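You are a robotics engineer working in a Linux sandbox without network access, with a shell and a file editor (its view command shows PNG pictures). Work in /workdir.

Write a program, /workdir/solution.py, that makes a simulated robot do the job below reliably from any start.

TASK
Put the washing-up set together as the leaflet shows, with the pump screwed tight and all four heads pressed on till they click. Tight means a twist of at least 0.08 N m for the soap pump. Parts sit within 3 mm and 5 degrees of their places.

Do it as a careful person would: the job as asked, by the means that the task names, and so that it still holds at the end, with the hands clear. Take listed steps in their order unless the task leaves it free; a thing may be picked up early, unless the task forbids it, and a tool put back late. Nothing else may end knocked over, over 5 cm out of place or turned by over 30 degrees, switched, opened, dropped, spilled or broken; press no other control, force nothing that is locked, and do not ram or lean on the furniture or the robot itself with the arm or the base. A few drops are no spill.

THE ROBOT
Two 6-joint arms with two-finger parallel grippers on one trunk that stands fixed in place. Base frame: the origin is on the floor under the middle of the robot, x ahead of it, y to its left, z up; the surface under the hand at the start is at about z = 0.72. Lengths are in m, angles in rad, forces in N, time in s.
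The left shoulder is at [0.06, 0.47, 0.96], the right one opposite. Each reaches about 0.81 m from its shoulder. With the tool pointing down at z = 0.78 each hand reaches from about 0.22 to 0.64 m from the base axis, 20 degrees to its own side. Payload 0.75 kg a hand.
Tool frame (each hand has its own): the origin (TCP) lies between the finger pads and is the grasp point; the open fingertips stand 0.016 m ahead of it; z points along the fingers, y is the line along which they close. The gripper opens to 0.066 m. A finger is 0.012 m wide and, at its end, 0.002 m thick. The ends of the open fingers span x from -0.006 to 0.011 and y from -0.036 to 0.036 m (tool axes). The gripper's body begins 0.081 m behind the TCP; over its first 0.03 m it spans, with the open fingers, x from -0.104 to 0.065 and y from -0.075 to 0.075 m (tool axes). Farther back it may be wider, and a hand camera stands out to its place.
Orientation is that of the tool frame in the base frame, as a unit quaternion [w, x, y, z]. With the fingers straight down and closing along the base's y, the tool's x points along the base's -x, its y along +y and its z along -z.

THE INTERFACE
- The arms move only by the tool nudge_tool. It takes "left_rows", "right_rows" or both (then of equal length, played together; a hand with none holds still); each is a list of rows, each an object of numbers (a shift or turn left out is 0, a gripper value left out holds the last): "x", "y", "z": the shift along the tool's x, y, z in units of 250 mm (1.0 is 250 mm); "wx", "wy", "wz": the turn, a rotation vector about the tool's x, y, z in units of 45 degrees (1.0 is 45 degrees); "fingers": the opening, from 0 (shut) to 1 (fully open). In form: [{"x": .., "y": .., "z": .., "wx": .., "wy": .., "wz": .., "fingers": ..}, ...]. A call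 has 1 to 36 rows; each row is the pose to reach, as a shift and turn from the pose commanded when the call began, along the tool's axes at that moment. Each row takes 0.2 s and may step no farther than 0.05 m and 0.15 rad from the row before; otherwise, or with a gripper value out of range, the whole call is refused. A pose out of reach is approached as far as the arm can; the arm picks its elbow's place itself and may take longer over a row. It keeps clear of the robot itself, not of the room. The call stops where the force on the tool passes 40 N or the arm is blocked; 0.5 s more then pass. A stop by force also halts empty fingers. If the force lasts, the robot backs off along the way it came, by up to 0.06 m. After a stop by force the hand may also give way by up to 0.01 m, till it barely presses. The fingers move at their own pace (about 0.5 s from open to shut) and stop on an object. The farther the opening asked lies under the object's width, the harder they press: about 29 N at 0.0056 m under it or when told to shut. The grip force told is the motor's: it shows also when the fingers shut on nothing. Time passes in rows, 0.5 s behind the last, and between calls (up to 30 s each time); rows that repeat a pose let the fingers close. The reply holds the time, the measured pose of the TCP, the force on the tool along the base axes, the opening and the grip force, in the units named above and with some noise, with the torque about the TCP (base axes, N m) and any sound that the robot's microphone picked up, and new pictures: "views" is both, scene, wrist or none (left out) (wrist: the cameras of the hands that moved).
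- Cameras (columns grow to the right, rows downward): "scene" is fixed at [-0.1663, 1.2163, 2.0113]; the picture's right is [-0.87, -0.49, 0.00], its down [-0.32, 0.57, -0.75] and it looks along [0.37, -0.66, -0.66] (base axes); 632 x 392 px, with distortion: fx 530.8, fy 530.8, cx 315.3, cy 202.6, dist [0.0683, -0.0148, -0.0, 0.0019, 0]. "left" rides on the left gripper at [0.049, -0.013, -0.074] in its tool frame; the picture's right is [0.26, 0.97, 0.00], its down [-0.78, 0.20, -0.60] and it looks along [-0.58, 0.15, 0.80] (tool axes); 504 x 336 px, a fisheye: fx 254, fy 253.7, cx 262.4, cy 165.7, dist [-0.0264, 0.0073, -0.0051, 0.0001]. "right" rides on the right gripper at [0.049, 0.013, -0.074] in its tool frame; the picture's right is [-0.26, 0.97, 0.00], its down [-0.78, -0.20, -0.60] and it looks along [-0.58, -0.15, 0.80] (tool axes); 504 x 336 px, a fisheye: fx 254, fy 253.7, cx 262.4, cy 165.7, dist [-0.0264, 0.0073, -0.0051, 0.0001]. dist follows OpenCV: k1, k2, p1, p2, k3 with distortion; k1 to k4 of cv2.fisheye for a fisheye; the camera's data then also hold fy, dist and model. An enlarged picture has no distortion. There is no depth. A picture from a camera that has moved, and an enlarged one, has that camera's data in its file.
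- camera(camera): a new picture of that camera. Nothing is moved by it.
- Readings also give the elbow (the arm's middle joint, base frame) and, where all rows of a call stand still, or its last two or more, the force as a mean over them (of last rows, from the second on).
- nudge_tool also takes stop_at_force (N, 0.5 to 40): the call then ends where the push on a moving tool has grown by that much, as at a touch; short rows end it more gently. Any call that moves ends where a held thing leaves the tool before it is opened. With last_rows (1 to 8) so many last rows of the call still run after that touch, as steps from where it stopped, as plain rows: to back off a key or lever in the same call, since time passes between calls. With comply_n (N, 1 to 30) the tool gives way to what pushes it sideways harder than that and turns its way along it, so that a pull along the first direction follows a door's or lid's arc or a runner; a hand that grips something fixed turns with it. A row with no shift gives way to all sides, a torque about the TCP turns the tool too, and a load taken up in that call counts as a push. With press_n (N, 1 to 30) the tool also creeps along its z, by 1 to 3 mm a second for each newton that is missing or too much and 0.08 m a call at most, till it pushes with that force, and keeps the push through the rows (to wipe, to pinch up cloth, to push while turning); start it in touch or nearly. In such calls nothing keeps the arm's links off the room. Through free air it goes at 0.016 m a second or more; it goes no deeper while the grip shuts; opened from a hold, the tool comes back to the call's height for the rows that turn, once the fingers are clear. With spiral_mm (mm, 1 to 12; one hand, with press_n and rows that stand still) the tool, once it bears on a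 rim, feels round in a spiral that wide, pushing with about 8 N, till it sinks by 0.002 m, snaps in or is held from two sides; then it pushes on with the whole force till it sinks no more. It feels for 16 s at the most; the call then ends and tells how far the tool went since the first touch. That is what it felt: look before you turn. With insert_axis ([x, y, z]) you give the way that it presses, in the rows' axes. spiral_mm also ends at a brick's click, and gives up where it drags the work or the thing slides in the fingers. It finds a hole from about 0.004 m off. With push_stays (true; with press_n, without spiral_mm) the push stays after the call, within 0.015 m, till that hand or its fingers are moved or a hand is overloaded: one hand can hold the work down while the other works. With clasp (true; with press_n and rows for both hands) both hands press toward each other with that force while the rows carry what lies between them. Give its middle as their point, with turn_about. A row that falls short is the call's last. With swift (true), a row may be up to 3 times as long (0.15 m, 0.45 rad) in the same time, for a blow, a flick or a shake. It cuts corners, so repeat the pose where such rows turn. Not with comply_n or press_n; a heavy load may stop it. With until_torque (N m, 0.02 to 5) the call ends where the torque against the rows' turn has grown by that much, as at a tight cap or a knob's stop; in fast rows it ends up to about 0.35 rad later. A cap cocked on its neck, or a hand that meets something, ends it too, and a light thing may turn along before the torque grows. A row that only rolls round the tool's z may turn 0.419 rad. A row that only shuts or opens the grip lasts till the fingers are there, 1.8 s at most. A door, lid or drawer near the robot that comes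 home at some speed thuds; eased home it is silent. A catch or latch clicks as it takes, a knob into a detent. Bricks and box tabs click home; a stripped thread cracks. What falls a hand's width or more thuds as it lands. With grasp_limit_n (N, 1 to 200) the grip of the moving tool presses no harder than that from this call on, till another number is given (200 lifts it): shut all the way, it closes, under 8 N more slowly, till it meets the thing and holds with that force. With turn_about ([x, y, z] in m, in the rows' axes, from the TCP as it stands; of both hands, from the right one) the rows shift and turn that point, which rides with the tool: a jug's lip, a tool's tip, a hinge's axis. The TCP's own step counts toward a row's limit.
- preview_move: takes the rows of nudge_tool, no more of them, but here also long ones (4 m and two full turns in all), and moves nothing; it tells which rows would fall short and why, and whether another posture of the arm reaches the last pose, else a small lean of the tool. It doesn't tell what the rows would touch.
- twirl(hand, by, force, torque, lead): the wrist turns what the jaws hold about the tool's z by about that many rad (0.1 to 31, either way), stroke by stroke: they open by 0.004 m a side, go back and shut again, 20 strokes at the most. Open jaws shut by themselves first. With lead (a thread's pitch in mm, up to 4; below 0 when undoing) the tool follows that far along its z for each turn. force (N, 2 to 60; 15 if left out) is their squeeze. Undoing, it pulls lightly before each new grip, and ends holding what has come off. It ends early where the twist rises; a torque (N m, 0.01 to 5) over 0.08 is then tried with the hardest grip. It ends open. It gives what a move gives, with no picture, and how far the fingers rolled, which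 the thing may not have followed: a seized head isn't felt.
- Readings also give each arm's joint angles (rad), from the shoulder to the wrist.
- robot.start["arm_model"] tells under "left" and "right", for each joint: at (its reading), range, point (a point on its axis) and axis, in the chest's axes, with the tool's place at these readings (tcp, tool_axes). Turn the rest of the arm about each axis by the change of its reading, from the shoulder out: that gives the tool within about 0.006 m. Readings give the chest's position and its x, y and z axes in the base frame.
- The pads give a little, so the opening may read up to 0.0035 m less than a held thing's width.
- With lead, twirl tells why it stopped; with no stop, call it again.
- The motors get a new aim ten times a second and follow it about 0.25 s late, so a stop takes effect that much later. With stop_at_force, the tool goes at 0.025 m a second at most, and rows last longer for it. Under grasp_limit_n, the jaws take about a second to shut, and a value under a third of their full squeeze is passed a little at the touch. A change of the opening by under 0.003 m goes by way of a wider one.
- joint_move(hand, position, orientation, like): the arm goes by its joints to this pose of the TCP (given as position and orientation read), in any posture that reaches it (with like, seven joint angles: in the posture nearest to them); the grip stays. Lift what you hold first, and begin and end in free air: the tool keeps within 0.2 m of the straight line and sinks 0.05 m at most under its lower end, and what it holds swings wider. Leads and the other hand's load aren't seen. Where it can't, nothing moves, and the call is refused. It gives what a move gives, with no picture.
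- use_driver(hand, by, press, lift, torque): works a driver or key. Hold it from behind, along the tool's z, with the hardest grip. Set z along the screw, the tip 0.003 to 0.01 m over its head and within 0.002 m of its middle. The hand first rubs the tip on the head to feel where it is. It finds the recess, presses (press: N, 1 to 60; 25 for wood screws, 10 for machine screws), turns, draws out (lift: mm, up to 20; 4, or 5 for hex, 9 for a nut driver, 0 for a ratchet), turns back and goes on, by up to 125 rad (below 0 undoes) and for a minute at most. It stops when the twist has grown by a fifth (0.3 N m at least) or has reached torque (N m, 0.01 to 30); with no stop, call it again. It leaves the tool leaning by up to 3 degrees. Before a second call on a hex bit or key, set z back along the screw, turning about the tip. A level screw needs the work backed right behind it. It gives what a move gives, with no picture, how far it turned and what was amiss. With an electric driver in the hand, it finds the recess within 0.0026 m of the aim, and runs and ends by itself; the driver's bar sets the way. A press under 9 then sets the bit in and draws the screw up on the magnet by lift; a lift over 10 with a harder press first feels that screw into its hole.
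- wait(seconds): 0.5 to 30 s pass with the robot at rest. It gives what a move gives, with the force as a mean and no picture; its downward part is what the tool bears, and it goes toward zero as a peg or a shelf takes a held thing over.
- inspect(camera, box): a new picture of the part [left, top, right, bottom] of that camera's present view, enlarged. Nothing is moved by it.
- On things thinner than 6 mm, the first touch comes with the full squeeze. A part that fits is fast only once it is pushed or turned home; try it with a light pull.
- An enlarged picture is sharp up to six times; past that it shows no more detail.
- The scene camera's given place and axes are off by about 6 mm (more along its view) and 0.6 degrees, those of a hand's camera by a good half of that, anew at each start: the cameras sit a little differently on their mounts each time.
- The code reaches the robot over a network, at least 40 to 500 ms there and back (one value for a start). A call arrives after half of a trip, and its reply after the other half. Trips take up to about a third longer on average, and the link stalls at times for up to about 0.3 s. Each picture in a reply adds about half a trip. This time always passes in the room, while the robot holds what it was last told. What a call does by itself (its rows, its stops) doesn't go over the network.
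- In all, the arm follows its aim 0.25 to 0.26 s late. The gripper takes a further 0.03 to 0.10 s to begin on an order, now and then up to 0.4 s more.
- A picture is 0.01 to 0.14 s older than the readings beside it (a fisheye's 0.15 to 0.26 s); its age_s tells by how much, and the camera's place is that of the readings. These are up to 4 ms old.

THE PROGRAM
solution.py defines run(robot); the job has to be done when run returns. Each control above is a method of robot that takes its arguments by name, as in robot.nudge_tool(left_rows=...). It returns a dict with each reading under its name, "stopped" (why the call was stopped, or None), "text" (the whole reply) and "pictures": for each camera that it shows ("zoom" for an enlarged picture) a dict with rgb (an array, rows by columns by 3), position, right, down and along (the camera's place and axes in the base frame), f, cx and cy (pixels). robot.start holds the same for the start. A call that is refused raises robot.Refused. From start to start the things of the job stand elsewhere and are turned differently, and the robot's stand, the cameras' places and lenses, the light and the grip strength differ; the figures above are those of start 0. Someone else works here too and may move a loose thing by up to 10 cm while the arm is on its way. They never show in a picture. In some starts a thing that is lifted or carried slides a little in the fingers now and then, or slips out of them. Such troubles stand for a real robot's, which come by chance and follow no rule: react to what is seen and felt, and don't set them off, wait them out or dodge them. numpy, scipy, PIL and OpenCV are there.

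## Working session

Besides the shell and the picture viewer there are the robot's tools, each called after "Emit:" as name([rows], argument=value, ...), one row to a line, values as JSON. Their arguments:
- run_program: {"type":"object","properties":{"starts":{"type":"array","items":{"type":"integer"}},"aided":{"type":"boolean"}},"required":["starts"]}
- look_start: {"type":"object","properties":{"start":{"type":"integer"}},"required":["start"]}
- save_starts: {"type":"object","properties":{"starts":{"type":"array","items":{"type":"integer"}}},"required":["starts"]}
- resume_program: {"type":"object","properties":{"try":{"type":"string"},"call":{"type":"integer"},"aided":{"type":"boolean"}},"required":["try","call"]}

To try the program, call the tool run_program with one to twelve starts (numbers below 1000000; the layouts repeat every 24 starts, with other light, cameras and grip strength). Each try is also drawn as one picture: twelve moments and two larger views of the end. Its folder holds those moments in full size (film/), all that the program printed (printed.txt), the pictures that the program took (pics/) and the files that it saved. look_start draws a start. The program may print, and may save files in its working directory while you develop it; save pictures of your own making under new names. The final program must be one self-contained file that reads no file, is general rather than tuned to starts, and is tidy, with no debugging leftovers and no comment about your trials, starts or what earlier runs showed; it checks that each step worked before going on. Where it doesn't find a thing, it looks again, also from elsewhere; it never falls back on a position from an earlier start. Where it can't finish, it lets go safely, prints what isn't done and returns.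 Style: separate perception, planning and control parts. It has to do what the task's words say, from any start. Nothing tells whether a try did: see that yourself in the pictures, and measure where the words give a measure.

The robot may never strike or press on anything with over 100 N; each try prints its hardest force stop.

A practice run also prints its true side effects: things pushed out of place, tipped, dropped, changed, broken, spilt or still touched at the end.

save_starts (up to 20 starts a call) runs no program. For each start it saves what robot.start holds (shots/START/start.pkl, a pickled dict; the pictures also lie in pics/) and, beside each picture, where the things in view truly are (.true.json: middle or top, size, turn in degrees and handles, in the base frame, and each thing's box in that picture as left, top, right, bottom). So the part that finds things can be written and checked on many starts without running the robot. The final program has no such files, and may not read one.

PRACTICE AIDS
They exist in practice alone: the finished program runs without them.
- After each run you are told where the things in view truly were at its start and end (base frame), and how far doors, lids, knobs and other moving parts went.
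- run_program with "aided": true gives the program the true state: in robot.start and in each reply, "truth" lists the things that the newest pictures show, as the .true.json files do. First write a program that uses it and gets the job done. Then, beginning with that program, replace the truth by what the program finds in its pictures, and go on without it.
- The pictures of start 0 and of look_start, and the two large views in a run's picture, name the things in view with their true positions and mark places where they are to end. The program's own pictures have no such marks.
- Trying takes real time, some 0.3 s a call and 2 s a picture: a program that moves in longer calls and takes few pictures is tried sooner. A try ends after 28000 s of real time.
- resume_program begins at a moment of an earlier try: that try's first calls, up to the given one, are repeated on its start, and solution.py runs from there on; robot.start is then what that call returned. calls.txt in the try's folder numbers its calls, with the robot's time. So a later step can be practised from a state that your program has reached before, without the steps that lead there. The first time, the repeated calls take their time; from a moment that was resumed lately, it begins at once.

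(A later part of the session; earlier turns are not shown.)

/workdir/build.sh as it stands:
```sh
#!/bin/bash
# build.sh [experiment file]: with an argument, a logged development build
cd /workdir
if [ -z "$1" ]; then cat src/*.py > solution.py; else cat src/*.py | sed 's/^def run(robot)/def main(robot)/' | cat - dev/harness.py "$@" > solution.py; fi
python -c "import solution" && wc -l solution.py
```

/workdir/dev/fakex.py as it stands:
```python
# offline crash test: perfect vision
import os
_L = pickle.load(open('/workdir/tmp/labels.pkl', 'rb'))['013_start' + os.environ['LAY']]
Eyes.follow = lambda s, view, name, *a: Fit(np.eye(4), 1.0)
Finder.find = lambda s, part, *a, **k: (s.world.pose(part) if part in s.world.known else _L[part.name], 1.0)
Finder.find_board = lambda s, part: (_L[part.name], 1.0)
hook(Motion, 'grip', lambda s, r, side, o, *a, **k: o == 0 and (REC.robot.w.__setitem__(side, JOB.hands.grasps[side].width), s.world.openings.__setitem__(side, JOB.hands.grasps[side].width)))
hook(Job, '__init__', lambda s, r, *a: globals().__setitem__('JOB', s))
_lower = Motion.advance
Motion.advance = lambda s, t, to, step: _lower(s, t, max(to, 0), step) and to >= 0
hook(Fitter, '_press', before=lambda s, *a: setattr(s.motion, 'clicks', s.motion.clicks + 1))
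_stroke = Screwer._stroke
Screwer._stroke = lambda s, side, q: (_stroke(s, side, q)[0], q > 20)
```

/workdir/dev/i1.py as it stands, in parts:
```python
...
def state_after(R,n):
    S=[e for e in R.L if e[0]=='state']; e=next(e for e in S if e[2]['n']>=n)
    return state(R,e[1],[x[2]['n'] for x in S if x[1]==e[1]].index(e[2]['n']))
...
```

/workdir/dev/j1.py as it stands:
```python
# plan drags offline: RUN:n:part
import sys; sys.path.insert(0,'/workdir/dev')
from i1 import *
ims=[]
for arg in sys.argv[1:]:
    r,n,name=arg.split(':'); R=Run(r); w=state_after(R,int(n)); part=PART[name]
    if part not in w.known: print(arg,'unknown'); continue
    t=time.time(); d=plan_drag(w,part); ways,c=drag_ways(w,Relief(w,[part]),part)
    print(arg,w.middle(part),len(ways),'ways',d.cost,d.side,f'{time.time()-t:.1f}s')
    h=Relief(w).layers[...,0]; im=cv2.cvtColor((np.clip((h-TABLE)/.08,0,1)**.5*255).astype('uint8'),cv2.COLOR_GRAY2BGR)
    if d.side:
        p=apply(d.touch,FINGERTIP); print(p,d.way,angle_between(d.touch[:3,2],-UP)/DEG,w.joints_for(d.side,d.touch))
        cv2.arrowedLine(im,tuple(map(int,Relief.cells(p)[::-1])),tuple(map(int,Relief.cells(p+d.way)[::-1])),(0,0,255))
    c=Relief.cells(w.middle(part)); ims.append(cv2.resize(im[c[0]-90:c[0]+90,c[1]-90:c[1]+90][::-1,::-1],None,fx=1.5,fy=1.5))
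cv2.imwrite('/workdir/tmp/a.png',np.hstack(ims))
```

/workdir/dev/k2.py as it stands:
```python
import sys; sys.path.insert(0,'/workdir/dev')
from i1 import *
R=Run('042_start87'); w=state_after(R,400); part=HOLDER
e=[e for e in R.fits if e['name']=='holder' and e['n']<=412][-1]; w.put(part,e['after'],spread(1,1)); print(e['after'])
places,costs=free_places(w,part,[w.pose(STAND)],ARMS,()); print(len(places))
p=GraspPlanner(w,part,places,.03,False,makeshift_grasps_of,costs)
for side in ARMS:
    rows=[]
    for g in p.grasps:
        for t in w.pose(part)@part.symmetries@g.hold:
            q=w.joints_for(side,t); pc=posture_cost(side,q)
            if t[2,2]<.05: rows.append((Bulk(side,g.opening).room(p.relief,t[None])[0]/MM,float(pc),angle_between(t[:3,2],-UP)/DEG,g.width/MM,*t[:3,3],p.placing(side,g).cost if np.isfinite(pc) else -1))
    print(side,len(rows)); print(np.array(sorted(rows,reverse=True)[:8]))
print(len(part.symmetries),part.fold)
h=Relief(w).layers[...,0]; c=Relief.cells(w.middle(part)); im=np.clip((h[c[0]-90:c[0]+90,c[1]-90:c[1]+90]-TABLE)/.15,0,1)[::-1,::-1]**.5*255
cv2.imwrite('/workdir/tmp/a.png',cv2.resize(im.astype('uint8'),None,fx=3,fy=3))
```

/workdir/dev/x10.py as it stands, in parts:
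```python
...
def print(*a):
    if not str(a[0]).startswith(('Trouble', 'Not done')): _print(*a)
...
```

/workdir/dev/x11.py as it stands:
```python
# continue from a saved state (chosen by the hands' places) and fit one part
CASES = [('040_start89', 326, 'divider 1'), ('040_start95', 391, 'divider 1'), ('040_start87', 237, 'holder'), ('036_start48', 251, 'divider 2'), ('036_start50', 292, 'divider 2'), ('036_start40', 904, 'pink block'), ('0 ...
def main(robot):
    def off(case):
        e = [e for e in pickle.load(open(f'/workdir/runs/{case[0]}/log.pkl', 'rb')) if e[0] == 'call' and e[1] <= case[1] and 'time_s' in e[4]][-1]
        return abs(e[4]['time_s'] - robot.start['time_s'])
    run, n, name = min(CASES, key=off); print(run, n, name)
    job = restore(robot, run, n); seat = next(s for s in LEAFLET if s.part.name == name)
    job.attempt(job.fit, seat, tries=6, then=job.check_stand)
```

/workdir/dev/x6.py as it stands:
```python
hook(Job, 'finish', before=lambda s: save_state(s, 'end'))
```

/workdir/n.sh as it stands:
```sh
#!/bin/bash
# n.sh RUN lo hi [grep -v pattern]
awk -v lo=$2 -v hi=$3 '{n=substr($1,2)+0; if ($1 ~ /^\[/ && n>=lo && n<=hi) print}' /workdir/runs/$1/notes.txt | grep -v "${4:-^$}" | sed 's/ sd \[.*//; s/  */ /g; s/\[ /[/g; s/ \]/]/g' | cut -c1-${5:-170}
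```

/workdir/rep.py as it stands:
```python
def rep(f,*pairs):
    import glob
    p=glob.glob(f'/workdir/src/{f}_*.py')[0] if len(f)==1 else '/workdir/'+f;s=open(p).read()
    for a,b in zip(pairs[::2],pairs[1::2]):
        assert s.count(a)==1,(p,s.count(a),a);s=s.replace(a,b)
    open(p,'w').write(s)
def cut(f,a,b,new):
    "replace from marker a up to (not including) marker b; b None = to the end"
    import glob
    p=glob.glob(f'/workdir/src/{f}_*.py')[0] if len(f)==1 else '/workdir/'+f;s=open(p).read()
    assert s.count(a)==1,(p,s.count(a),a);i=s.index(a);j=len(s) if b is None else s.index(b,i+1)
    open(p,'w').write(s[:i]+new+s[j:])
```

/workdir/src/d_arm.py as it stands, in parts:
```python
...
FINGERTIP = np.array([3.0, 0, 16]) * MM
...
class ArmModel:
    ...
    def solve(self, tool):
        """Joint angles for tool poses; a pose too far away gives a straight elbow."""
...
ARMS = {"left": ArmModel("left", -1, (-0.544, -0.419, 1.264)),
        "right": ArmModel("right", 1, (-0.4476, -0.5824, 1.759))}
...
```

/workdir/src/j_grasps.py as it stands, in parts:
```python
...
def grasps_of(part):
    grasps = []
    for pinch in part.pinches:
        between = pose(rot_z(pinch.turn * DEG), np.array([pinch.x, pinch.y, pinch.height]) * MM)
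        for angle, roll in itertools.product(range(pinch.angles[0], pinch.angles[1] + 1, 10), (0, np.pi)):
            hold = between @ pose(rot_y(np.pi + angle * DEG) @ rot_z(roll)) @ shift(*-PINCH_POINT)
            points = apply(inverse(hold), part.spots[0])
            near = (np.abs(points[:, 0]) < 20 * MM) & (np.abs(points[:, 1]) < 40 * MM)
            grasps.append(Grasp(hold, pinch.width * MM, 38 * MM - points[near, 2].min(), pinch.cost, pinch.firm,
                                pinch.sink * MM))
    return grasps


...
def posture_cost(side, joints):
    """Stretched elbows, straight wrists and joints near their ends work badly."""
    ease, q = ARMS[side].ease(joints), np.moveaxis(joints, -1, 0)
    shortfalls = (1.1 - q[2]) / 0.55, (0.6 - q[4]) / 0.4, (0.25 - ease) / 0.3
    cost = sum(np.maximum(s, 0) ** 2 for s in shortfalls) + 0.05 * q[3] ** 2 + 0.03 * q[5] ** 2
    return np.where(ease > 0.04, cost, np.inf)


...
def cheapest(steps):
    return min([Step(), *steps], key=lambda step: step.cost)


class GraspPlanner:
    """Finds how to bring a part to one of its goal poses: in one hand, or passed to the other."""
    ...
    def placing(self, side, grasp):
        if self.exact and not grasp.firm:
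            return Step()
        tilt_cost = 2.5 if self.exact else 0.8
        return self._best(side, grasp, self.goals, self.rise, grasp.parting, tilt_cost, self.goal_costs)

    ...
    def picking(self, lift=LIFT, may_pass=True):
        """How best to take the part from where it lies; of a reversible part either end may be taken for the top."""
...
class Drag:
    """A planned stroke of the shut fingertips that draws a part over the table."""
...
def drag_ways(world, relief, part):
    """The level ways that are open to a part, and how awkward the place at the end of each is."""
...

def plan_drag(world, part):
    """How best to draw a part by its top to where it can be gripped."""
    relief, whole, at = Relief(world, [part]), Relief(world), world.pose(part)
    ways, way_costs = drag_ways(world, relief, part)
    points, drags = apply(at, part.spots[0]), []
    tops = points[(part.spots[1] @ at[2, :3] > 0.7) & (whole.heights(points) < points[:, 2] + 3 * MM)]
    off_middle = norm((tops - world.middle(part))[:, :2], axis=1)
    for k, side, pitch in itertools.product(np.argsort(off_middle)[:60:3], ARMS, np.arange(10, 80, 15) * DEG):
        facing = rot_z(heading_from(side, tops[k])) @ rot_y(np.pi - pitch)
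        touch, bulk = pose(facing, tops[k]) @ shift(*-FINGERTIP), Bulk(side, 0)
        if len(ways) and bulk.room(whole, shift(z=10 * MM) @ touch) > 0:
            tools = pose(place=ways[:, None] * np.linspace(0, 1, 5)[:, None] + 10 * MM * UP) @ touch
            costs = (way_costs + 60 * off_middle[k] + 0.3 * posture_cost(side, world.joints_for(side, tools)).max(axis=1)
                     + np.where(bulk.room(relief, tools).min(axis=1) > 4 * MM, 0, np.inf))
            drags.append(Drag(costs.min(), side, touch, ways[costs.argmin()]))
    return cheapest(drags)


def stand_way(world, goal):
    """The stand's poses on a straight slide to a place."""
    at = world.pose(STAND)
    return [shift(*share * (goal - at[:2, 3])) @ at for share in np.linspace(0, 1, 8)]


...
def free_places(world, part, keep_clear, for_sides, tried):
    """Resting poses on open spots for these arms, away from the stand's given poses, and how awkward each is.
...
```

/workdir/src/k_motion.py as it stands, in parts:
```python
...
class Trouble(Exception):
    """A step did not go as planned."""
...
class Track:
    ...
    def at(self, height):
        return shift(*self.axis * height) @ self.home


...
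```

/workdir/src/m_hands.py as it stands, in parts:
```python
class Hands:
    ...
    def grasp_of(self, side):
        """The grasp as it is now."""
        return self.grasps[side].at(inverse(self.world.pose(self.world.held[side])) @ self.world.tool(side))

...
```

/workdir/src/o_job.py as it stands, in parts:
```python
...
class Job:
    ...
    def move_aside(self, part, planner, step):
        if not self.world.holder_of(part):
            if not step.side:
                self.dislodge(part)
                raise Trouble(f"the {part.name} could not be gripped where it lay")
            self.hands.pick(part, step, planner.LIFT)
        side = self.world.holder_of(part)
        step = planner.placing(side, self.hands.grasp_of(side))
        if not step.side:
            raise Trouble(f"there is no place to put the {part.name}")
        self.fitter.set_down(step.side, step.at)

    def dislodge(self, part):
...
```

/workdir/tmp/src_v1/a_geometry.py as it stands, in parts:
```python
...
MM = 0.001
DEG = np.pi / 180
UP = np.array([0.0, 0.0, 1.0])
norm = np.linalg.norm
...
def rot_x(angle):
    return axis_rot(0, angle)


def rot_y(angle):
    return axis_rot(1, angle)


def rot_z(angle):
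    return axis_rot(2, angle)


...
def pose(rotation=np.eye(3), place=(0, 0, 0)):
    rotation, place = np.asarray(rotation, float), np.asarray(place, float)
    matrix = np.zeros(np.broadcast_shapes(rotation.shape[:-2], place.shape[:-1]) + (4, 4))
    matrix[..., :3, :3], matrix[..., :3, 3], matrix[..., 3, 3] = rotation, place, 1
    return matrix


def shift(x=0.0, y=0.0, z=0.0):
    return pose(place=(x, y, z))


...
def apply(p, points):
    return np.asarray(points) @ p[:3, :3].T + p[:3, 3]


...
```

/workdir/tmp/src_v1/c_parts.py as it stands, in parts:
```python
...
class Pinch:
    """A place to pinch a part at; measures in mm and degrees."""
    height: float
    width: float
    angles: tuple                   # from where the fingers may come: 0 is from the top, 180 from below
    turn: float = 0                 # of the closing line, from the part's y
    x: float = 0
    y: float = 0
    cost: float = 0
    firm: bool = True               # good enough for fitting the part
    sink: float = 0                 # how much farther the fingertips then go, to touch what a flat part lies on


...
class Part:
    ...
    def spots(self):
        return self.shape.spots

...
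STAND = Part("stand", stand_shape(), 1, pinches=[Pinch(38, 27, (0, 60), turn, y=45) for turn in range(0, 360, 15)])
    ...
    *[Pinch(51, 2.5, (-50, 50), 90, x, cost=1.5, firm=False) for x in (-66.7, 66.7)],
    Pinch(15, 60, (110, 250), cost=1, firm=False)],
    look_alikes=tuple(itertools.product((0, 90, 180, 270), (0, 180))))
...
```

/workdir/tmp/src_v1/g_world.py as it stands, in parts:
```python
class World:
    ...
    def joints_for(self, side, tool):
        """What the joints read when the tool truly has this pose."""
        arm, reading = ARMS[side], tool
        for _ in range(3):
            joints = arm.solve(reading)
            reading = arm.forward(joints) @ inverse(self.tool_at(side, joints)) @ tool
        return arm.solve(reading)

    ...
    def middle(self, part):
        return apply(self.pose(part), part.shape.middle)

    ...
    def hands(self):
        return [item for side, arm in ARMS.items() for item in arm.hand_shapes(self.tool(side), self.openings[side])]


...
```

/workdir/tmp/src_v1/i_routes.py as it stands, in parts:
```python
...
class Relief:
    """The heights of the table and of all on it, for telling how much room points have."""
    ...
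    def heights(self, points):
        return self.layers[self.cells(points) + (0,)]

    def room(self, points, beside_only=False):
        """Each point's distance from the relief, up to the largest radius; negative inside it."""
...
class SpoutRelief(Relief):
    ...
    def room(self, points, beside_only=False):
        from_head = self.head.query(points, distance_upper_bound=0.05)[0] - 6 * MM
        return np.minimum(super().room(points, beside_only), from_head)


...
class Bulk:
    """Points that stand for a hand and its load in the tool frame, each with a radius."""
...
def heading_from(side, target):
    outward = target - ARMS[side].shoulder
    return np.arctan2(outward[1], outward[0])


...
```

View /workdir/tmp/a.png

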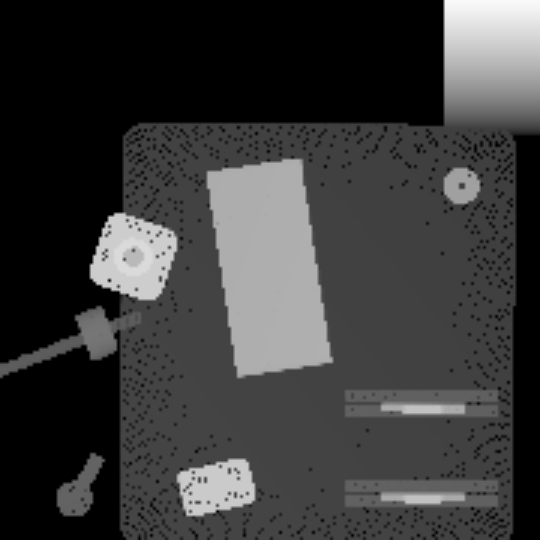

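```bash
cd /workdir && python - <<'E'
from rep import *
rep('c', """    sink: float = 0                 # how much""", """    slope: float = 0                # of the closing line, out of the part's level
    sink: float = 0                 # how much""",
"""    Pinch(15, 60, (110, 250), cost=1, firm=False)],""",
"""    *[Pinch(30.8, 61.6, (-70, 70), turn, y=y, cost=3, firm=False, slope=90) for turn, y in ((0, -27), (180, 27))],
    Pinch(15, 60, (110, 250), cost=1, firm=False)],""")
rep('j', """        between = pose(rot_z(pinch.turn * DEG), np.array([pinch.x, pinch.y, pinch.height]) * MM)
""", """        place = np.array([pinch.x, pinch.y, pinch.height]) * MM
        between = pose(rot_z(pinch.turn * DEG) @ rot_x(pinch.slope * DEG), place)
""")
rep('o', """        step = planner.placing(side, self.hands.grasp_of(side))
        if not step.side:
            raise Trouble(f"there is no place""", """        step = planner.placing(side, self.hands.grasp_of(side))
        if not step.side:
            step = planner.placing(side, self.hands.grasps[side])
        if not step.side:
            raise Trouble(f"there is no place""")
E
cat >> dev/k2.py <<'E'
for n in (237,400):
    if n==237: w=state_after(Run('040_start87'),237)
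    places,costs=free_places(w,part,[w.pose(STAND)],ARMS,())
    for gs in (grasps_of,makeshift_grasps_of):
        t=time.time(); s=GraspPlanner(w,part,places,.03,False,gs,costs).picking(may_pass=False); print(w.middle(part),s.cost,s.side,s.grasp and (s.grasp.width,(s.at@s.grasp.hold)[:3,2]),time.time()-t)
E
python dev/k2.py | tail -4; ./build.sh dev/hooks.py dev/x11.py
```

```text
[0.72 0.25 0.76] inf None None 1.486375331878662
[0.72 0.25 0.76] 10.327608832125854 left (0.0616, array([ 0.71,  0.14, -0.69])) 5.860909938812256
[0.72 0.25 0.76] inf None None 1.494910717010498
[0.72 0.25 0.76] 10.327608832125854 left (0.0616, array([ 0.71,  0.14, -0.69])) 5.9749672412872314
3169 solution.py
```

Emit:
resume_program(try="040_start87", call=237, aided=true)

```text
start 87: the program ran to its end; ended at 661 s after 152 calls; force stops 0; side effects: none; picture: runs/043_start87/film.png
truly, at the start (base frame, m): stone sink stand middle [0.532, 0.007, 0.748], turned -94.0 degrees; white sponge holder middle [0.749, 0.304, 0.756], turned 31.0 degrees; green divider middle [0.443, 0.225, 0.768], turned -90.0 degrees; green divider middle [0.502, 0.225, 0.768], turned -90.0 degrees; green soap dispenser middle [0.601, 0.418, 0.779], turned -109.0 degrees; pink sponge block middle [0.296, 0.213, 0.762], turned 84.0 degrees; blue scouring block middle [0.448, 0.362, 0.771], turned 12.0 degrees; teal tipped brush handle middle [0.645, -0.385, 0.784], turned -90.0 degrees; orange tipped brush handle middle [0.645, -0.225, 0.784], turned -90.0 degrees; purple tipped brush handle middle [0.645, -0.305, 0.784], turned -90.0 degrees; soap pump middle [0.541, 0.466, 0.736], turned -158.0 degrees; pump head middle [0.409, 0.047, 0.73], turned -3.0 degrees; teal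 bottle brush head middle [0.347, -0.072, 0.755], turned -73.0 degrees; orange pot brush head middle [0.57, -0.339, 0.754], turned 90.0 degrees; purple sponge head middle [0.427, -0.334, 0.762], turned -158.0 degrees; walnut drying board middle [0.55, -0.305, 0.737], turned -90.0 degrees
truly, at the end (base frame, m): stone sink stand middle [0.31, 0.003, 0.748], turned -88.0 degrees; white sponge holder middle [0.284, 0.001, 0.763], turned -88.0 degrees; green divider middle [0.442, 0.225, 0.768], turned -90.0 degrees; green divider middle [0.502, 0.225, 0.768], turned -90.0 degrees; green soap dispenser middle [0.601, 0.418, 0.779], turned -109.0 degrees; pink sponge block middle [0.296, 0.213, 0.762], turned 84.0 degrees; blue scouring block middle [0.448, 0.362, 0.771], turned 12.0 degrees; teal tipped brush handle middle [0.645, -0.385, 0.784], turned -90.0 degrees; orange tipped brush handle middle [0.645, -0.225, 0.784], turned -90.0 degrees; purple tipped brush handle middle [0.645, -0.305, 0.784], turned -90.0 degrees; soap pump middle [0.541, 0.466, 0.736], turned -158.0 degrees; pump head middle [0.445, 0.449, 0.73], turned 61.0 degrees; teal bottle brush head middle [0.344, -0.171, 0.755], turned -90.0 degrees; orange pot brush head middle [0.57, -0.339, 0.754], turned 90.0 degrees; purple sponge head middle [0.427, -0.334, 0.762], turned -158.0 degrees; walnut drying board middle [0.55, -0.305, 0.737], turned -90.0 degrees
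040_start87 237 holder
calls 389 real 312 in calls 235 cpu 67 MB 269
```

Emit:
resume_program(try="040_start89", call=326, aided=true)

```text
start 89: the program ran to its end; ended at 792 s after 117 calls; force stops 0; side effects: none; picture: runs/044_start89/film.png
truly, at the start (base frame, m): stone sink stand middle [0.52, -0.062, 0.748], turned -26.0 degrees; white sponge holder middle [0.357, 0.167, 0.751], turned 110.0 degrees; green divider middle [0.442, 0.175, 0.768], turned -90.0 degrees; green divider middle [0.502, 0.175, 0.768], turned -90.0 degrees; green soap dispenser middle [0.376, 0.322, 0.77], turned -161.0 degrees; pink sponge block middle [0.75, 0.31, 0.734], turned 179.0 degrees; blue scouring block middle [0.363, 0.406, 0.762], turned -94.0 degrees; teal tipped brush handle middle [0.645, -0.435, 0.784], turned -90.0 degrees; orange tipped brush handle middle [0.645, -0.275, 0.784], turned -90.0 degrees; purple tipped brush handle middle [0.645, -0.355, 0.784], turned -90.0 degrees; soap pump middle [0.635, 0.38, 0.743], turned -47.0 degrees; pump head middle [0.492, 0.095, 0.729], turned 26.0 degrees; teal bottle brush head middle [0.597, -0.528, 0.755], turned 139.0 degrees; orange pot brush head middle [0.448, -0.598, 0.745], turned 164.0 degrees; purple sponge head middle [0.464, -0.162, 0.739], turned -13.0 degrees; walnut drying board middle [0.55, -0.355, 0.737], turned -90.0 degrees
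truly, at the end (base frame, m): stone sink stand middle [0.342, 0.041, 0.748], turned -32.0 degrees; white sponge holder middle [0.328, 0.018, 0.763], turned -33.0 degrees; green divider middle [0.442, 0.175, 0.768], turned -90.0 degrees; green divider middle [0.318, 0.024, 0.775], turned 57.0 degrees; green soap dispenser middle [0.376, 0.322, 0.77], turned -161.0 degrees; pink sponge block middle [0.75, 0.31, 0.734], turned 179.0 degrees; blue scouring block middle [0.363, 0.406, 0.762], turned -94.0 degrees; teal tipped brush handle middle [0.645, -0.435, 0.784], turned -90.0 degrees; orange tipped brush handle middle [0.645, -0.275, 0.784], turned -90.0 degrees; purple tipped brush handle middle [0.645, -0.355, 0.784], turned -90.0 degrees; soap pump middle [0.52, 0.291, 0.745], turned -120.0 degrees; pump head middle [0.494, 0.095, 0.73], turned 51.0 degrees; teal bottle brush head middle [0.597, -0.528, 0.755], turned 139.0 degrees; orange pot brush head middle [0.448, -0.598, 0.745], turned 164.0 degrees; purple sponge head middle [0.464, -0.162, 0.739], turned -13.0 degrees; beech drying board middle [0.55, 0.245, 0.749], turned -90.0 degrees
040_start89 326 divider 1
Trouble: the divider 1 could not be gripped where it lay.
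calls 443 real 219 in calls 184 cpu 30 MB 261
```

Emit:
resume_program(try="040_start95", call=391, aided=true)

```text
start 95: the program ran to its end; ended at 871 s after 97 calls; force stops 0; side effects: none; picture: runs/045_start95/film.png
truly, at the start (base frame, m): stone sink stand middle [0.366, 0.002, 0.748], turned -70.0 degrees; white sponge holder middle [0.74, 0.338, 0.756], turned 128.0 degrees; green divider middle [0.442, 0.225, 0.768], turned -90.0 degrees; green divider middle [0.502, 0.225, 0.768], turned -90.0 degrees; green soap dispenser middle [0.53, 0.064, 0.77], turned -112.0 degrees; pink sponge block middle [0.469, 0.49, 0.743], turned 3.0 degrees; blue scouring block middle [0.364, 0.16, 0.762], turned 114.0 degrees; teal tipped brush handle middle [0.645, -0.385, 0.784], turned -90.0 degrees; orange tipped brush handle middle [0.645, -0.225, 0.784], turned -90.0 degrees; purple tipped brush handle middle [0.645, -0.305, 0.784], turned -90.0 degrees; soap pump middle [0.537, 0.191, 0.744], turned -22.0 degrees; pump head middle [0.344, 0.235, 0.73], turned -63.0 degrees; teal bottle brush head middle [0.544, -0.285, 0.764], turned 56.0 degrees; orange pot brush head middle [0.561, -0.371, 0.754], turned 129.0 degrees; purple sponge head middle [0.44, -0.11, 0.753], turned -79.0 degrees; walnut drying board middle [0.55, -0.305, 0.737], turned -90.0 degrees
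truly, at the end (base frame, m): stone sink stand middle [0.323, -0.011, 0.748], turned -75.0 degrees; white sponge holder middle [0.297, -0.019, 0.763], turned -75.0 degrees; green divider middle [0.294, -0.008, 0.775], turned -165.0 degrees; green divider middle [0.502, 0.225, 0.768], turned -90.0 degrees; green soap dispenser middle [0.53, 0.064, 0.77], turned -112.0 degrees; pink sponge block middle [0.469, 0.49, 0.743], turned 3.0 degrees; blue scouring block middle [0.364, 0.16, 0.762], turned 114.0 degrees; teal tipped brush handle middle [0.645, -0.385, 0.784], turned -90.0 degrees; orange tipped brush handle middle [0.645, -0.225, 0.784], turned -90.0 degrees; purple tipped brush handle middle [0.645, -0.305, 0.784], turned -90.0 degrees; soap pump middle [0.483, 0.35, 0.745], turned 91.0 degrees; pump head middle [0.347, 0.233, 0.729], turned -50.0 degrees; teal bottle brush head middle [0.544, -0.285, 0.764], turned 56.0 degrees; orange pot brush head middle [0.561, -0.371, 0.754], turned 129.0 degrees; purple sponge head middle [0.44, -0.11, 0.753], turned -79.0 degrees; beech drying board middle [0.55, 0.295, 0.749], turned -90.0 degrees
040_start95 391 divider 1
Trouble: the divider 1 could not be gripped where it lay.
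calls 488 real 638 in calls 126 cpu 22 MB 258
```

Emit:
resume_program(try="036_start48", call=251, aided=true)

```text
start 48: the program ran to its end; ended at 607 s after 49 calls; force stops 0; side effects: none; picture: runs/046_start48/film.png
truly, at the start (base frame, m): stone sink stand middle [0.373, 0.003, 0.748], turned 129.0 degrees; white sponge holder middle [0.66, 0.41, 0.76], turned 174.0 degrees; green divider middle [0.493, 0.225, 0.768], turned -90.0 degrees; green divider middle [0.552, 0.225, 0.768], turned -90.0 degrees; green soap dispenser middle [0.376, 0.419, 0.744], turned 6.0 degrees; pink sponge block middle [0.37, 0.311, 0.762], turned 104.0 degrees; blue scouring block middle [0.621, 0.326, 0.771], turned 25.0 degrees; teal tipped brush handle middle [0.695, -0.385, 0.784], turned -90.0 degrees; orange tipped brush handle middle [0.695, -0.225, 0.784], turned -90.0 degrees; purple tipped brush handle middle [0.695, -0.305, 0.784], turned -90.0 degrees; soap pump middle [0.562, 0.457, 0.736], turned 17.0 degrees; pump head middle [0.595, 0.152, 0.73], turned -121.0 degrees; teal bottle brush head middle [0.538, -0.256, 0.764], turned 35.0 degrees; orange pot brush head middle [0.556, -0.471, 0.745], turned 179.0 degrees; purple sponge head middle [0.395, -0.287, 0.739], turned 77.0 degrees; walnut drying board middle [0.6, -0.305, 0.737], turned -90.0 degrees
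truly, at the end (base frame, m): stone sink stand middle [0.344, 0.043, 0.748], turned 117.0 degrees; white sponge holder middle [0.368, 0.056, 0.763], turned 117.0 degrees; green divider middle [0.446, 0.073, 0.721], turned 33.0 degrees; green divider middle [0.372, 0.045, 0.775], turned 27.0 degrees; green soap dispenser middle [0.376, 0.419, 0.744], turned 6.0 degrees; pink sponge block middle [0.37, 0.311, 0.762], turned 104.0 degrees; blue scouring block middle [0.621, 0.326, 0.771], turned 25.0 degrees; teal tipped brush handle middle [0.695, -0.385, 0.784], turned -90.0 degrees; orange tipped brush handle middle [0.695, -0.225, 0.784], turned -90.0 degrees; purple tipped brush handle middle [0.695, -0.305, 0.784], turned -90.0 degrees; soap pump middle [0.37, 0.214, 0.736], turned 60.0 degrees; pump head middle [0.595, 0.152, 0.73], turned -121.0 degrees; teal bottle brush head middle [0.538, -0.256, 0.764], turned 35.0 degrees; orange pot brush head middle [0.556, -0.471, 0.745], turned 179.0 degrees; purple sponge head middle [0.395, -0.287, 0.739], turned 77.0 degrees; beech drying board middle [0.6, 0.295, 0.749], turned -90.0 degrees
036_start48 251 divider 2
Trouble: the divider 2 could not be gripped where it lay.
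Trouble: the divider 2 could not be gripped where it lay.
Trouble: the divider 2 could not be gripped where it lay.
Trouble: the divider 2 could not be gripped where it lay.
Trouble: the divider 2 could not be gripped where it lay.
Trouble: the divider 2 could not be gripped where it lay.
^^^^^^^^^^^^
  File "solution.py", line 2916, in move_aside
    raise Trouble(f"the {part.name} could not be gripped where it lay")
<run_path>.Trouble: the divider 2 could not be gripped where it lay

calls 300 real 490 in calls 109 cpu 66 MB 270
```

Emit:
resume_program(try="036_start50", call=292, aided=true)

```text
start 50: the program ran to its end; ended at 828 s after 144 calls; force stops 0; side effects: none; picture: runs/047_start50/film.png
truly, at the start (base frame, m): stone sink stand middle [0.539, -0.121, 0.748], turned 70.0 degrees; white sponge holder middle [0.565, 0.104, 0.76], turned 102.0 degrees; green divider middle [0.443, 0.125, 0.768], turned -90.0 degrees; green divider middle [0.502, 0.125, 0.768], turned -90.0 degrees; green soap dispenser middle [0.377, 0.22, 0.775], turned -141.0 degrees; pink sponge block middle [0.481, 0.25, 0.771], turned -147.0 degrees; blue scouring block middle [0.386, 0.357, 0.762], turned 125.0 degrees; teal tipped brush handle middle [0.645, -0.485, 0.784], turned -90.0 degrees; orange tipped brush handle middle [0.645, -0.325, 0.784], turned -90.0 degrees; purple tipped brush handle middle [0.645, -0.405, 0.784], turned -90.0 degrees; soap pump middle [0.701, 0.306, 0.735], turned 162.0 degrees; pump head middle [0.549, 0.346, 0.729], turned -162.0 degrees; teal bottle brush head middle [0.451, -0.326, 0.764], turned -17.0 degrees; orange pot brush head middle [0.639, -0.635, 0.745], turned -109.0 degrees; purple sponge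 head middle [0.421, -0.438, 0.762], turned -180.0 degrees; walnut drying board middle [0.55, -0.405, 0.737], turned -90.0 degrees
truly, at the end (base frame, m): stone sink stand middle [0.329, -0.027, 0.748], turned 76.0 degrees; white sponge holder middle [0.356, -0.034, 0.763], turned 76.0 degrees; green divider middle [0.363, -0.007, 0.775], turned 166.0 degrees; green divider middle [0.354, -0.045, 0.775], turned -14.0 degrees; green soap dispenser middle [0.377, 0.22, 0.775], turned -141.0 degrees; pink sponge block middle [0.481, 0.25, 0.771], turned -147.0 degrees; blue scouring block middle [0.386, 0.357, 0.762], turned 125.0 degrees; teal tipped brush handle middle [0.645, -0.485, 0.784], turned -90.0 degrees; orange tipped brush handle middle [0.645, -0.325, 0.784], turned -90.0 degrees; purple tipped brush handle middle [0.645, -0.405, 0.784], turned -90.0 degrees; soap pump middle [0.701, 0.306, 0.735], turned 162.0 degrees; pump head middle [0.549, 0.347, 0.729], turned -161.0 degrees; teal bottle brush head middle [0.451, -0.326, 0.764], turned -17.0 degrees; orange pot brush head middle [0.639, -0.635, 0.745], turned -109.0 degrees; purple sponge head middle [0.421, -0.438, 0.762], turned -180.0 degrees; beech drying board middle [0.55, 0.195, 0.749], turned -90.0 degrees
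036_start50 292 divider 2
Trouble: the divider 2 could not be gripped where it lay.
Trouble: the divider 2 is not where it was.
calls 436 real 976 in calls 351 cpu 102 MB 268
```

```bash
cd /workdir && ./n.sh 046_start48 0 275 "see\|line\|view\|lower\|CAUGHT" 170 | head -12; python dev/j1.py "046_start48:262:divider 2"; python dev/i1.py "046_start48:262:divider 2"; python -c "
import cv2; a=cv2.imread('tmp/a.png'); cv2.imwrite('tmp/a.png',cv2.resize(a,None,fx=2,fy=2))"
```

```text
[255] FIND divider 2 2 0.33 [427 105 722] tilt 90 yaw 33 true-err [-3. 3. 1.] tilt 90 yaw 33.0
[255] PLAN divider 2 exact none
[255] PLAN divider 2 aside none
[255] PLAN divider 2 aside none
[255] TROUBLE the divider 2 could not be gripped where it lay
[256] STATE stand cpu 11 real 338
[260] FIND stand 2 0.66 [345 42 720] tilt 0 yaw 117 true-err [1. -1. 1.] tilt 0 yaw 117.0
[264] FIND divider 2 2 0.36 [427 105 721] tilt 90 yaw 33 true-err [-3. 3. 0.] tilt 90 yaw 33.0
[264] PLAN divider 2 exact none
[264] PLAN divider 2 aside none
[264] PLAN divider 2 aside none
[264] TROUBLE the divider 2 could not be gripped where it lay
046_start48:262:divider 2 [0.45 0.07 0.72] 11 ways inf None 0.4s
046_start48:262:divider 2 [0.45 0.07 0.72] places 216
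left 114
[[-8.87  0.13 11.2  52.8    inf]
 [-9.62  0.79 27.2  52.8    inf]
 [-9.62  0.83 27.2  52.8    inf]]
right 31
[[-30.45   0.51  62.47   3.     2.01]
 [-30.72   0.47  62.57   3.     2.15]
 [-38.85   0.55  62.47   3.     2.24]]
```

View /workdir/tmp/a.png

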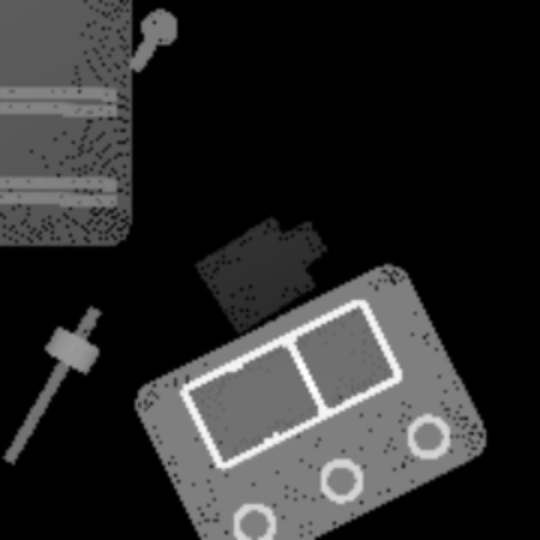

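```bash
cd /workdir && python - <<'E'
from rep import *
cut('j', "def plan_drag(", "def stand_way(", '''def drag_touches(world, side, part):
    """The best tool poses for bearing on a part's top, and how awkward each is."""
    relief, at = Relief(world), world.pose(part)
    points = apply(at, part.spots[0])
    tops = points[(part.spots[1] @ at[2, :3] > 0.7) & (relief.heights(points) < points[:, 2] + 3 * MM)][::2]
    facings = [rot_z(heading_from(side, at[:3, 3])) @ rot_y(np.pi - pitch * DEG) @ rot_z(roll * DEG)
               for pitch in range(10, 80, 15) for roll in range(-120, 121, 60)]
    touches = (pose(place=tops)[:, None] @ pose(np.array(facings)) @ shift(*-FINGERTIP)).reshape(-1, 4, 4)
    off_middle = np.repeat(norm((tops - world.middle(part))[:, :2], axis=1), len(facings))
    costs = 60 * off_middle + 0.3 * posture_cost(side, ARMS[side].solve(touches))
    costs[Bulk(side, 0).room(relief, shift(z=10 * MM) @ touches) <= 0] = np.inf
    best = np.argsort(costs)[:min(40, np.isfinite(costs).sum())]
    return touches[best], costs[best]


def plan_drag(world, part):
    """How best to draw a part by its top to where it can be gripped."""
    relief, drags = Relief(world, [part]), []
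    ways, way_costs = drag_ways(world, relief, part)
    for side in ARMS if len(ways) else ():
        for touch, cost in zip(*drag_touches(world, side, part)):
            tools = pose(place=ways[:, None] * np.linspace(0, 1, 5)[:, None] + 10 * MM * UP) @ touch
            costs = cost + way_costs + 0.2 * posture_cost(side, world.joints_for(side, tools)).max(axis=1)
            costs[Bulk(side, 0).room(relief, tools).min(axis=1) < 4 * MM] = np.inf
            drags.append(Drag(costs.min(), side, touch, ways[costs.argmin()]))
    return cheapest(drags)


''')
E
python dev/j1.py "046_start48:262:divider 2" "040_start89:326:divider 1" "040_start95:391:divider 1" "040_start87:237:holder" "036_start50:292:divider 2" "036_start40:904:pink block" "036_start34:1056:teal head"; sed -n '/^def pose/,/^def /p' src/a_geometry.py
```

```text
046_start48:262:divider 2 [0.45 0.07 0.72] 11 ways 1.1718544367894144 left 0.9s
[0.45 0.07 0.72] [-0.02  0.07  0.  ] 9.999999999999975 [ 0.79  0.9   1.26  0.    0.85 -1.03]
040_start89:326:divider 1 [0.51 0.05 0.73] 11 ways 1.796457300273667 left 0.9s
[0.51 0.05 0.73] [ 0.   -0.07  0.  ] 25.000000000000004 [ 0.77  0.93  1.23 -0.12  0.57  0.18]
040_start95:391:divider 1 [0.39 0.11 0.73] 7 ways 1.5943808613066428 left 0.8s
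[0.39 0.11 0.73] [ 0.07 -0.02  0.  ] 9.999999999999975 [ 0.84  0.68  1.67 -0.03  0.64 -2.03]
040_start87:237:holder [0.72 0.25 0.76] 11 ways 4.702041930008719 left 0.6s
[0.71 0.24 0.79] [-0.04  0.06  0.  ] 40.00000000000001 [ 0.37  0.96  1.05 -0.16  0.45  0.13]
036_start50:292:divider 2 [0.6  0.04 0.73] 9 ways 3.0002249330290574 left 0.7s
[0.6  0.04 0.73] [-0.05 -0.05  0.  ] 40.000000000000014 [ 0.69  1.1   0.98 -0.14  0.37  0.21]
036_start40:904:pink block [0.71 0.28 0.74] 8 ways 4.078409895611622 left 0.6s
[0.71 0.28 0.76] [-0.02  0.07  0.  ] 25.000000000000004 [0.25 1.11 0.77 0.08 0.8  2.06]
036_start34:1056:teal head [ 0.3  -0.02  0.78] 11 ways inf None 0.4s
def pose(rotation=np.eye(3), place=(0, 0, 0)):
    rotation, place = np.asarray(rotation, float), np.asarray(place, float)
    matrix = np.zeros(np.broadcast_shapes(rotation.shape[:-2], place.shape[:-1]) + (4, 4))
    matrix[..., :3, :3], matrix[..., :3, 3], matrix[..., 3, 3] = rotation, place, 1
    return matrix


def shift(x=0.0, y=0.0, z=0.0):
```

View /workdir/tmp/a.png

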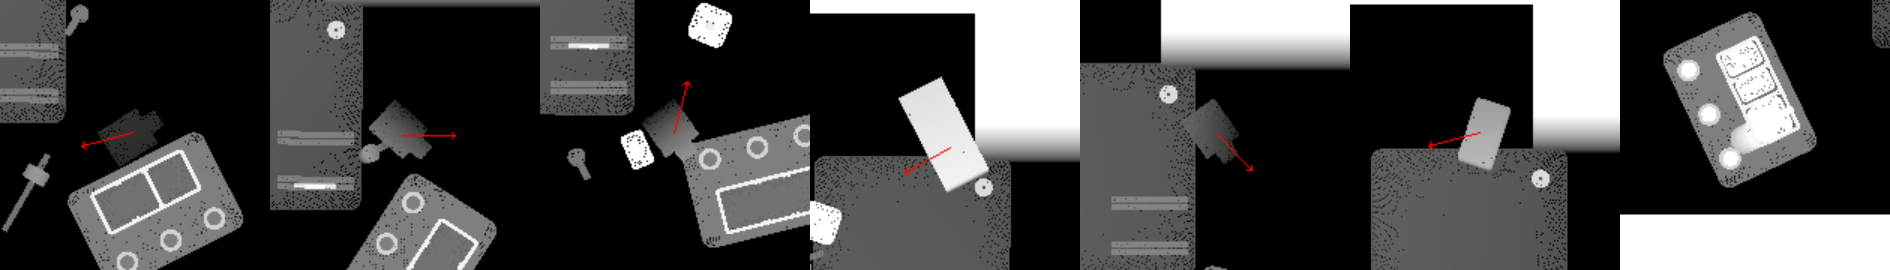

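```bash
cd /workdir && ./build.sh dev/hooks.py dev/x11.py
```

```text
3179 solution.py
```

Emit:
resume_program(try="036_start48", call=251, aided=true)

```text
start 48: the program ran to its end; ended at 655 s after 123 calls; force stops 0; side effects: none; picture: runs/048_start48/film.png
truly, at the start (base frame, m): stone sink stand middle [0.373, 0.003, 0.748], turned 129.0 degrees; white sponge holder middle [0.66, 0.41, 0.76], turned 174.0 degrees; green divider middle [0.493, 0.225, 0.768], turned -90.0 degrees; green divider middle [0.552, 0.225, 0.768], turned -90.0 degrees; green soap dispenser middle [0.376, 0.419, 0.744], turned 6.0 degrees; pink sponge block middle [0.37, 0.311, 0.762], turned 104.0 degrees; blue scouring block middle [0.621, 0.326, 0.771], turned 25.0 degrees; teal tipped brush handle middle [0.695, -0.385, 0.784], turned -90.0 degrees; orange tipped brush handle middle [0.695, -0.225, 0.784], turned -90.0 degrees; purple tipped brush handle middle [0.695, -0.305, 0.784], turned -90.0 degrees; soap pump middle [0.562, 0.457, 0.736], turned 17.0 degrees; pump head middle [0.595, 0.152, 0.73], turned -121.0 degrees; teal bottle brush head middle [0.538, -0.256, 0.764], turned 35.0 degrees; orange pot brush head middle [0.556, -0.471, 0.745], turned 179.0 degrees; purple sponge head middle [0.395, -0.287, 0.739], turned 77.0 degrees; walnut drying board middle [0.6, -0.305, 0.737], turned -90.0 degrees
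truly, at the end (base frame, m): stone sink stand middle [0.344, 0.043, 0.748], turned 117.0 degrees; white sponge holder middle [0.368, 0.056, 0.763], turned 117.0 degrees; green divider middle [0.356, 0.08, 0.775], turned 27.0 degrees; green divider middle [0.373, 0.046, 0.775], turned 27.0 degrees; green soap dispenser middle [0.376, 0.419, 0.744], turned 6.0 degrees; pink sponge block middle [0.37, 0.311, 0.762], turned 104.0 degrees; blue scouring block middle [0.621, 0.326, 0.771], turned 25.0 degrees; teal tipped brush handle middle [0.695, -0.385, 0.784], turned -90.0 degrees; orange tipped brush handle middle [0.695, -0.225, 0.784], turned -90.0 degrees; purple tipped brush handle middle [0.695, -0.305, 0.784], turned -90.0 degrees; soap pump middle [0.37, 0.214, 0.736], turned 60.0 degrees; pump head middle [0.595, 0.152, 0.73], turned -121.0 degrees; teal bottle brush head middle [0.538, -0.256, 0.764], turned 35.0 degrees; orange pot brush head middle [0.556, -0.471, 0.745], turned 179.0 degrees; purple sponge head middle [0.395, -0.287, 0.739], turned 77.0 degrees; beech drying board middle [0.6, 0.295, 0.749], turned -90.0 degrees
036_start48 251 divider 2
Trouble: the divider 2 could not be gripped where it lay.
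Trouble: the divider 2 could not be gripped where it lay.
calls 374 real 260 in calls 214 cpu 27 MB 311
```

Emit:
resume_program(try="040_start95", call=391, aided=true)

```text
start 95: the program ran to its end; ended at 867 s after 96 calls; force stops 0; side effects: none; picture: runs/049_start95/film.png
truly, at the start (base frame, m): stone sink stand middle [0.366, 0.002, 0.748], turned -70.0 degrees; white sponge holder middle [0.74, 0.338, 0.756], turned 128.0 degrees; green divider middle [0.442, 0.225, 0.768], turned -90.0 degrees; green divider middle [0.502, 0.225, 0.768], turned -90.0 degrees; green soap dispenser middle [0.53, 0.064, 0.77], turned -112.0 degrees; pink sponge block middle [0.469, 0.49, 0.743], turned 3.0 degrees; blue scouring block middle [0.364, 0.16, 0.762], turned 114.0 degrees; teal tipped brush handle middle [0.645, -0.385, 0.784], turned -90.0 degrees; orange tipped brush handle middle [0.645, -0.225, 0.784], turned -90.0 degrees; purple tipped brush handle middle [0.645, -0.305, 0.784], turned -90.0 degrees; soap pump middle [0.537, 0.191, 0.744], turned -22.0 degrees; pump head middle [0.344, 0.235, 0.73], turned -63.0 degrees; teal bottle brush head middle [0.544, -0.285, 0.764], turned 56.0 degrees; orange pot brush head middle [0.561, -0.371, 0.754], turned 129.0 degrees; purple sponge head middle [0.44, -0.11, 0.753], turned -79.0 degrees; walnut drying board middle [0.55, -0.305, 0.737], turned -90.0 degrees
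truly, at the end (base frame, m): stone sink stand middle [0.323, -0.011, 0.748], turned -75.0 degrees; white sponge holder middle [0.297, -0.019, 0.763], turned -75.0 degrees; green divider middle [0.294, -0.008, 0.775], turned -165.0 degrees; green divider middle [0.502, 0.225, 0.768], turned -90.0 degrees; green soap dispenser middle [0.53, 0.064, 0.77], turned -112.0 degrees; pink sponge block middle [0.469, 0.49, 0.743], turned 3.0 degrees; blue scouring block middle [0.411, 0.185, 0.756], turned 110.0 degrees; teal tipped brush handle middle [0.645, -0.385, 0.784], turned -90.0 degrees; orange tipped brush handle middle [0.645, -0.225, 0.784], turned -90.0 degrees; purple tipped brush handle middle [0.645, -0.305, 0.784], turned -90.0 degrees; soap pump middle [0.483, 0.35, 0.745], turned 91.0 degrees; pump head middle [0.347, 0.233, 0.729], turned -50.0 degrees; teal bottle brush head middle [0.544, -0.285, 0.764], turned 56.0 degrees; orange pot brush head middle [0.561, -0.371, 0.754], turned 129.0 degrees; purple sponge head middle [0.44, -0.11, 0.753], turned -79.0 degrees; walnut drying board middle [0.55, -0.305, 0.737], turned -90.0 degrees
040_start95 391 divider 1
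Trouble: the divider 1 could not be gripped where it lay.
calls 487 real 181 in calls 141 cpu 20 MB 301
```

```bash
cd /workdir && awk 'length>120' src/*.py; export LAY=10; ./build.sh dev/hooks.py dev/fakex.py dev/x6.py && python dev/fake.py $LAY 2>&1 | tail -8 | cut -c1-200; ./build.sh dev/hooks.py dev/x6.py; df -h /workdir | tail -1
```

```text
3184 solution.py
The holder sits 2.9 mm and 0.0 degrees from its place.
The blue block sits 2.3 mm and 0.2 degrees from its place.
The washing-up set is put together.
calls 1406 real 108 in calls 0 cpu 148 MB 203
3171 solution.py
/dev/vda        252G   13G   69G  16% /
```

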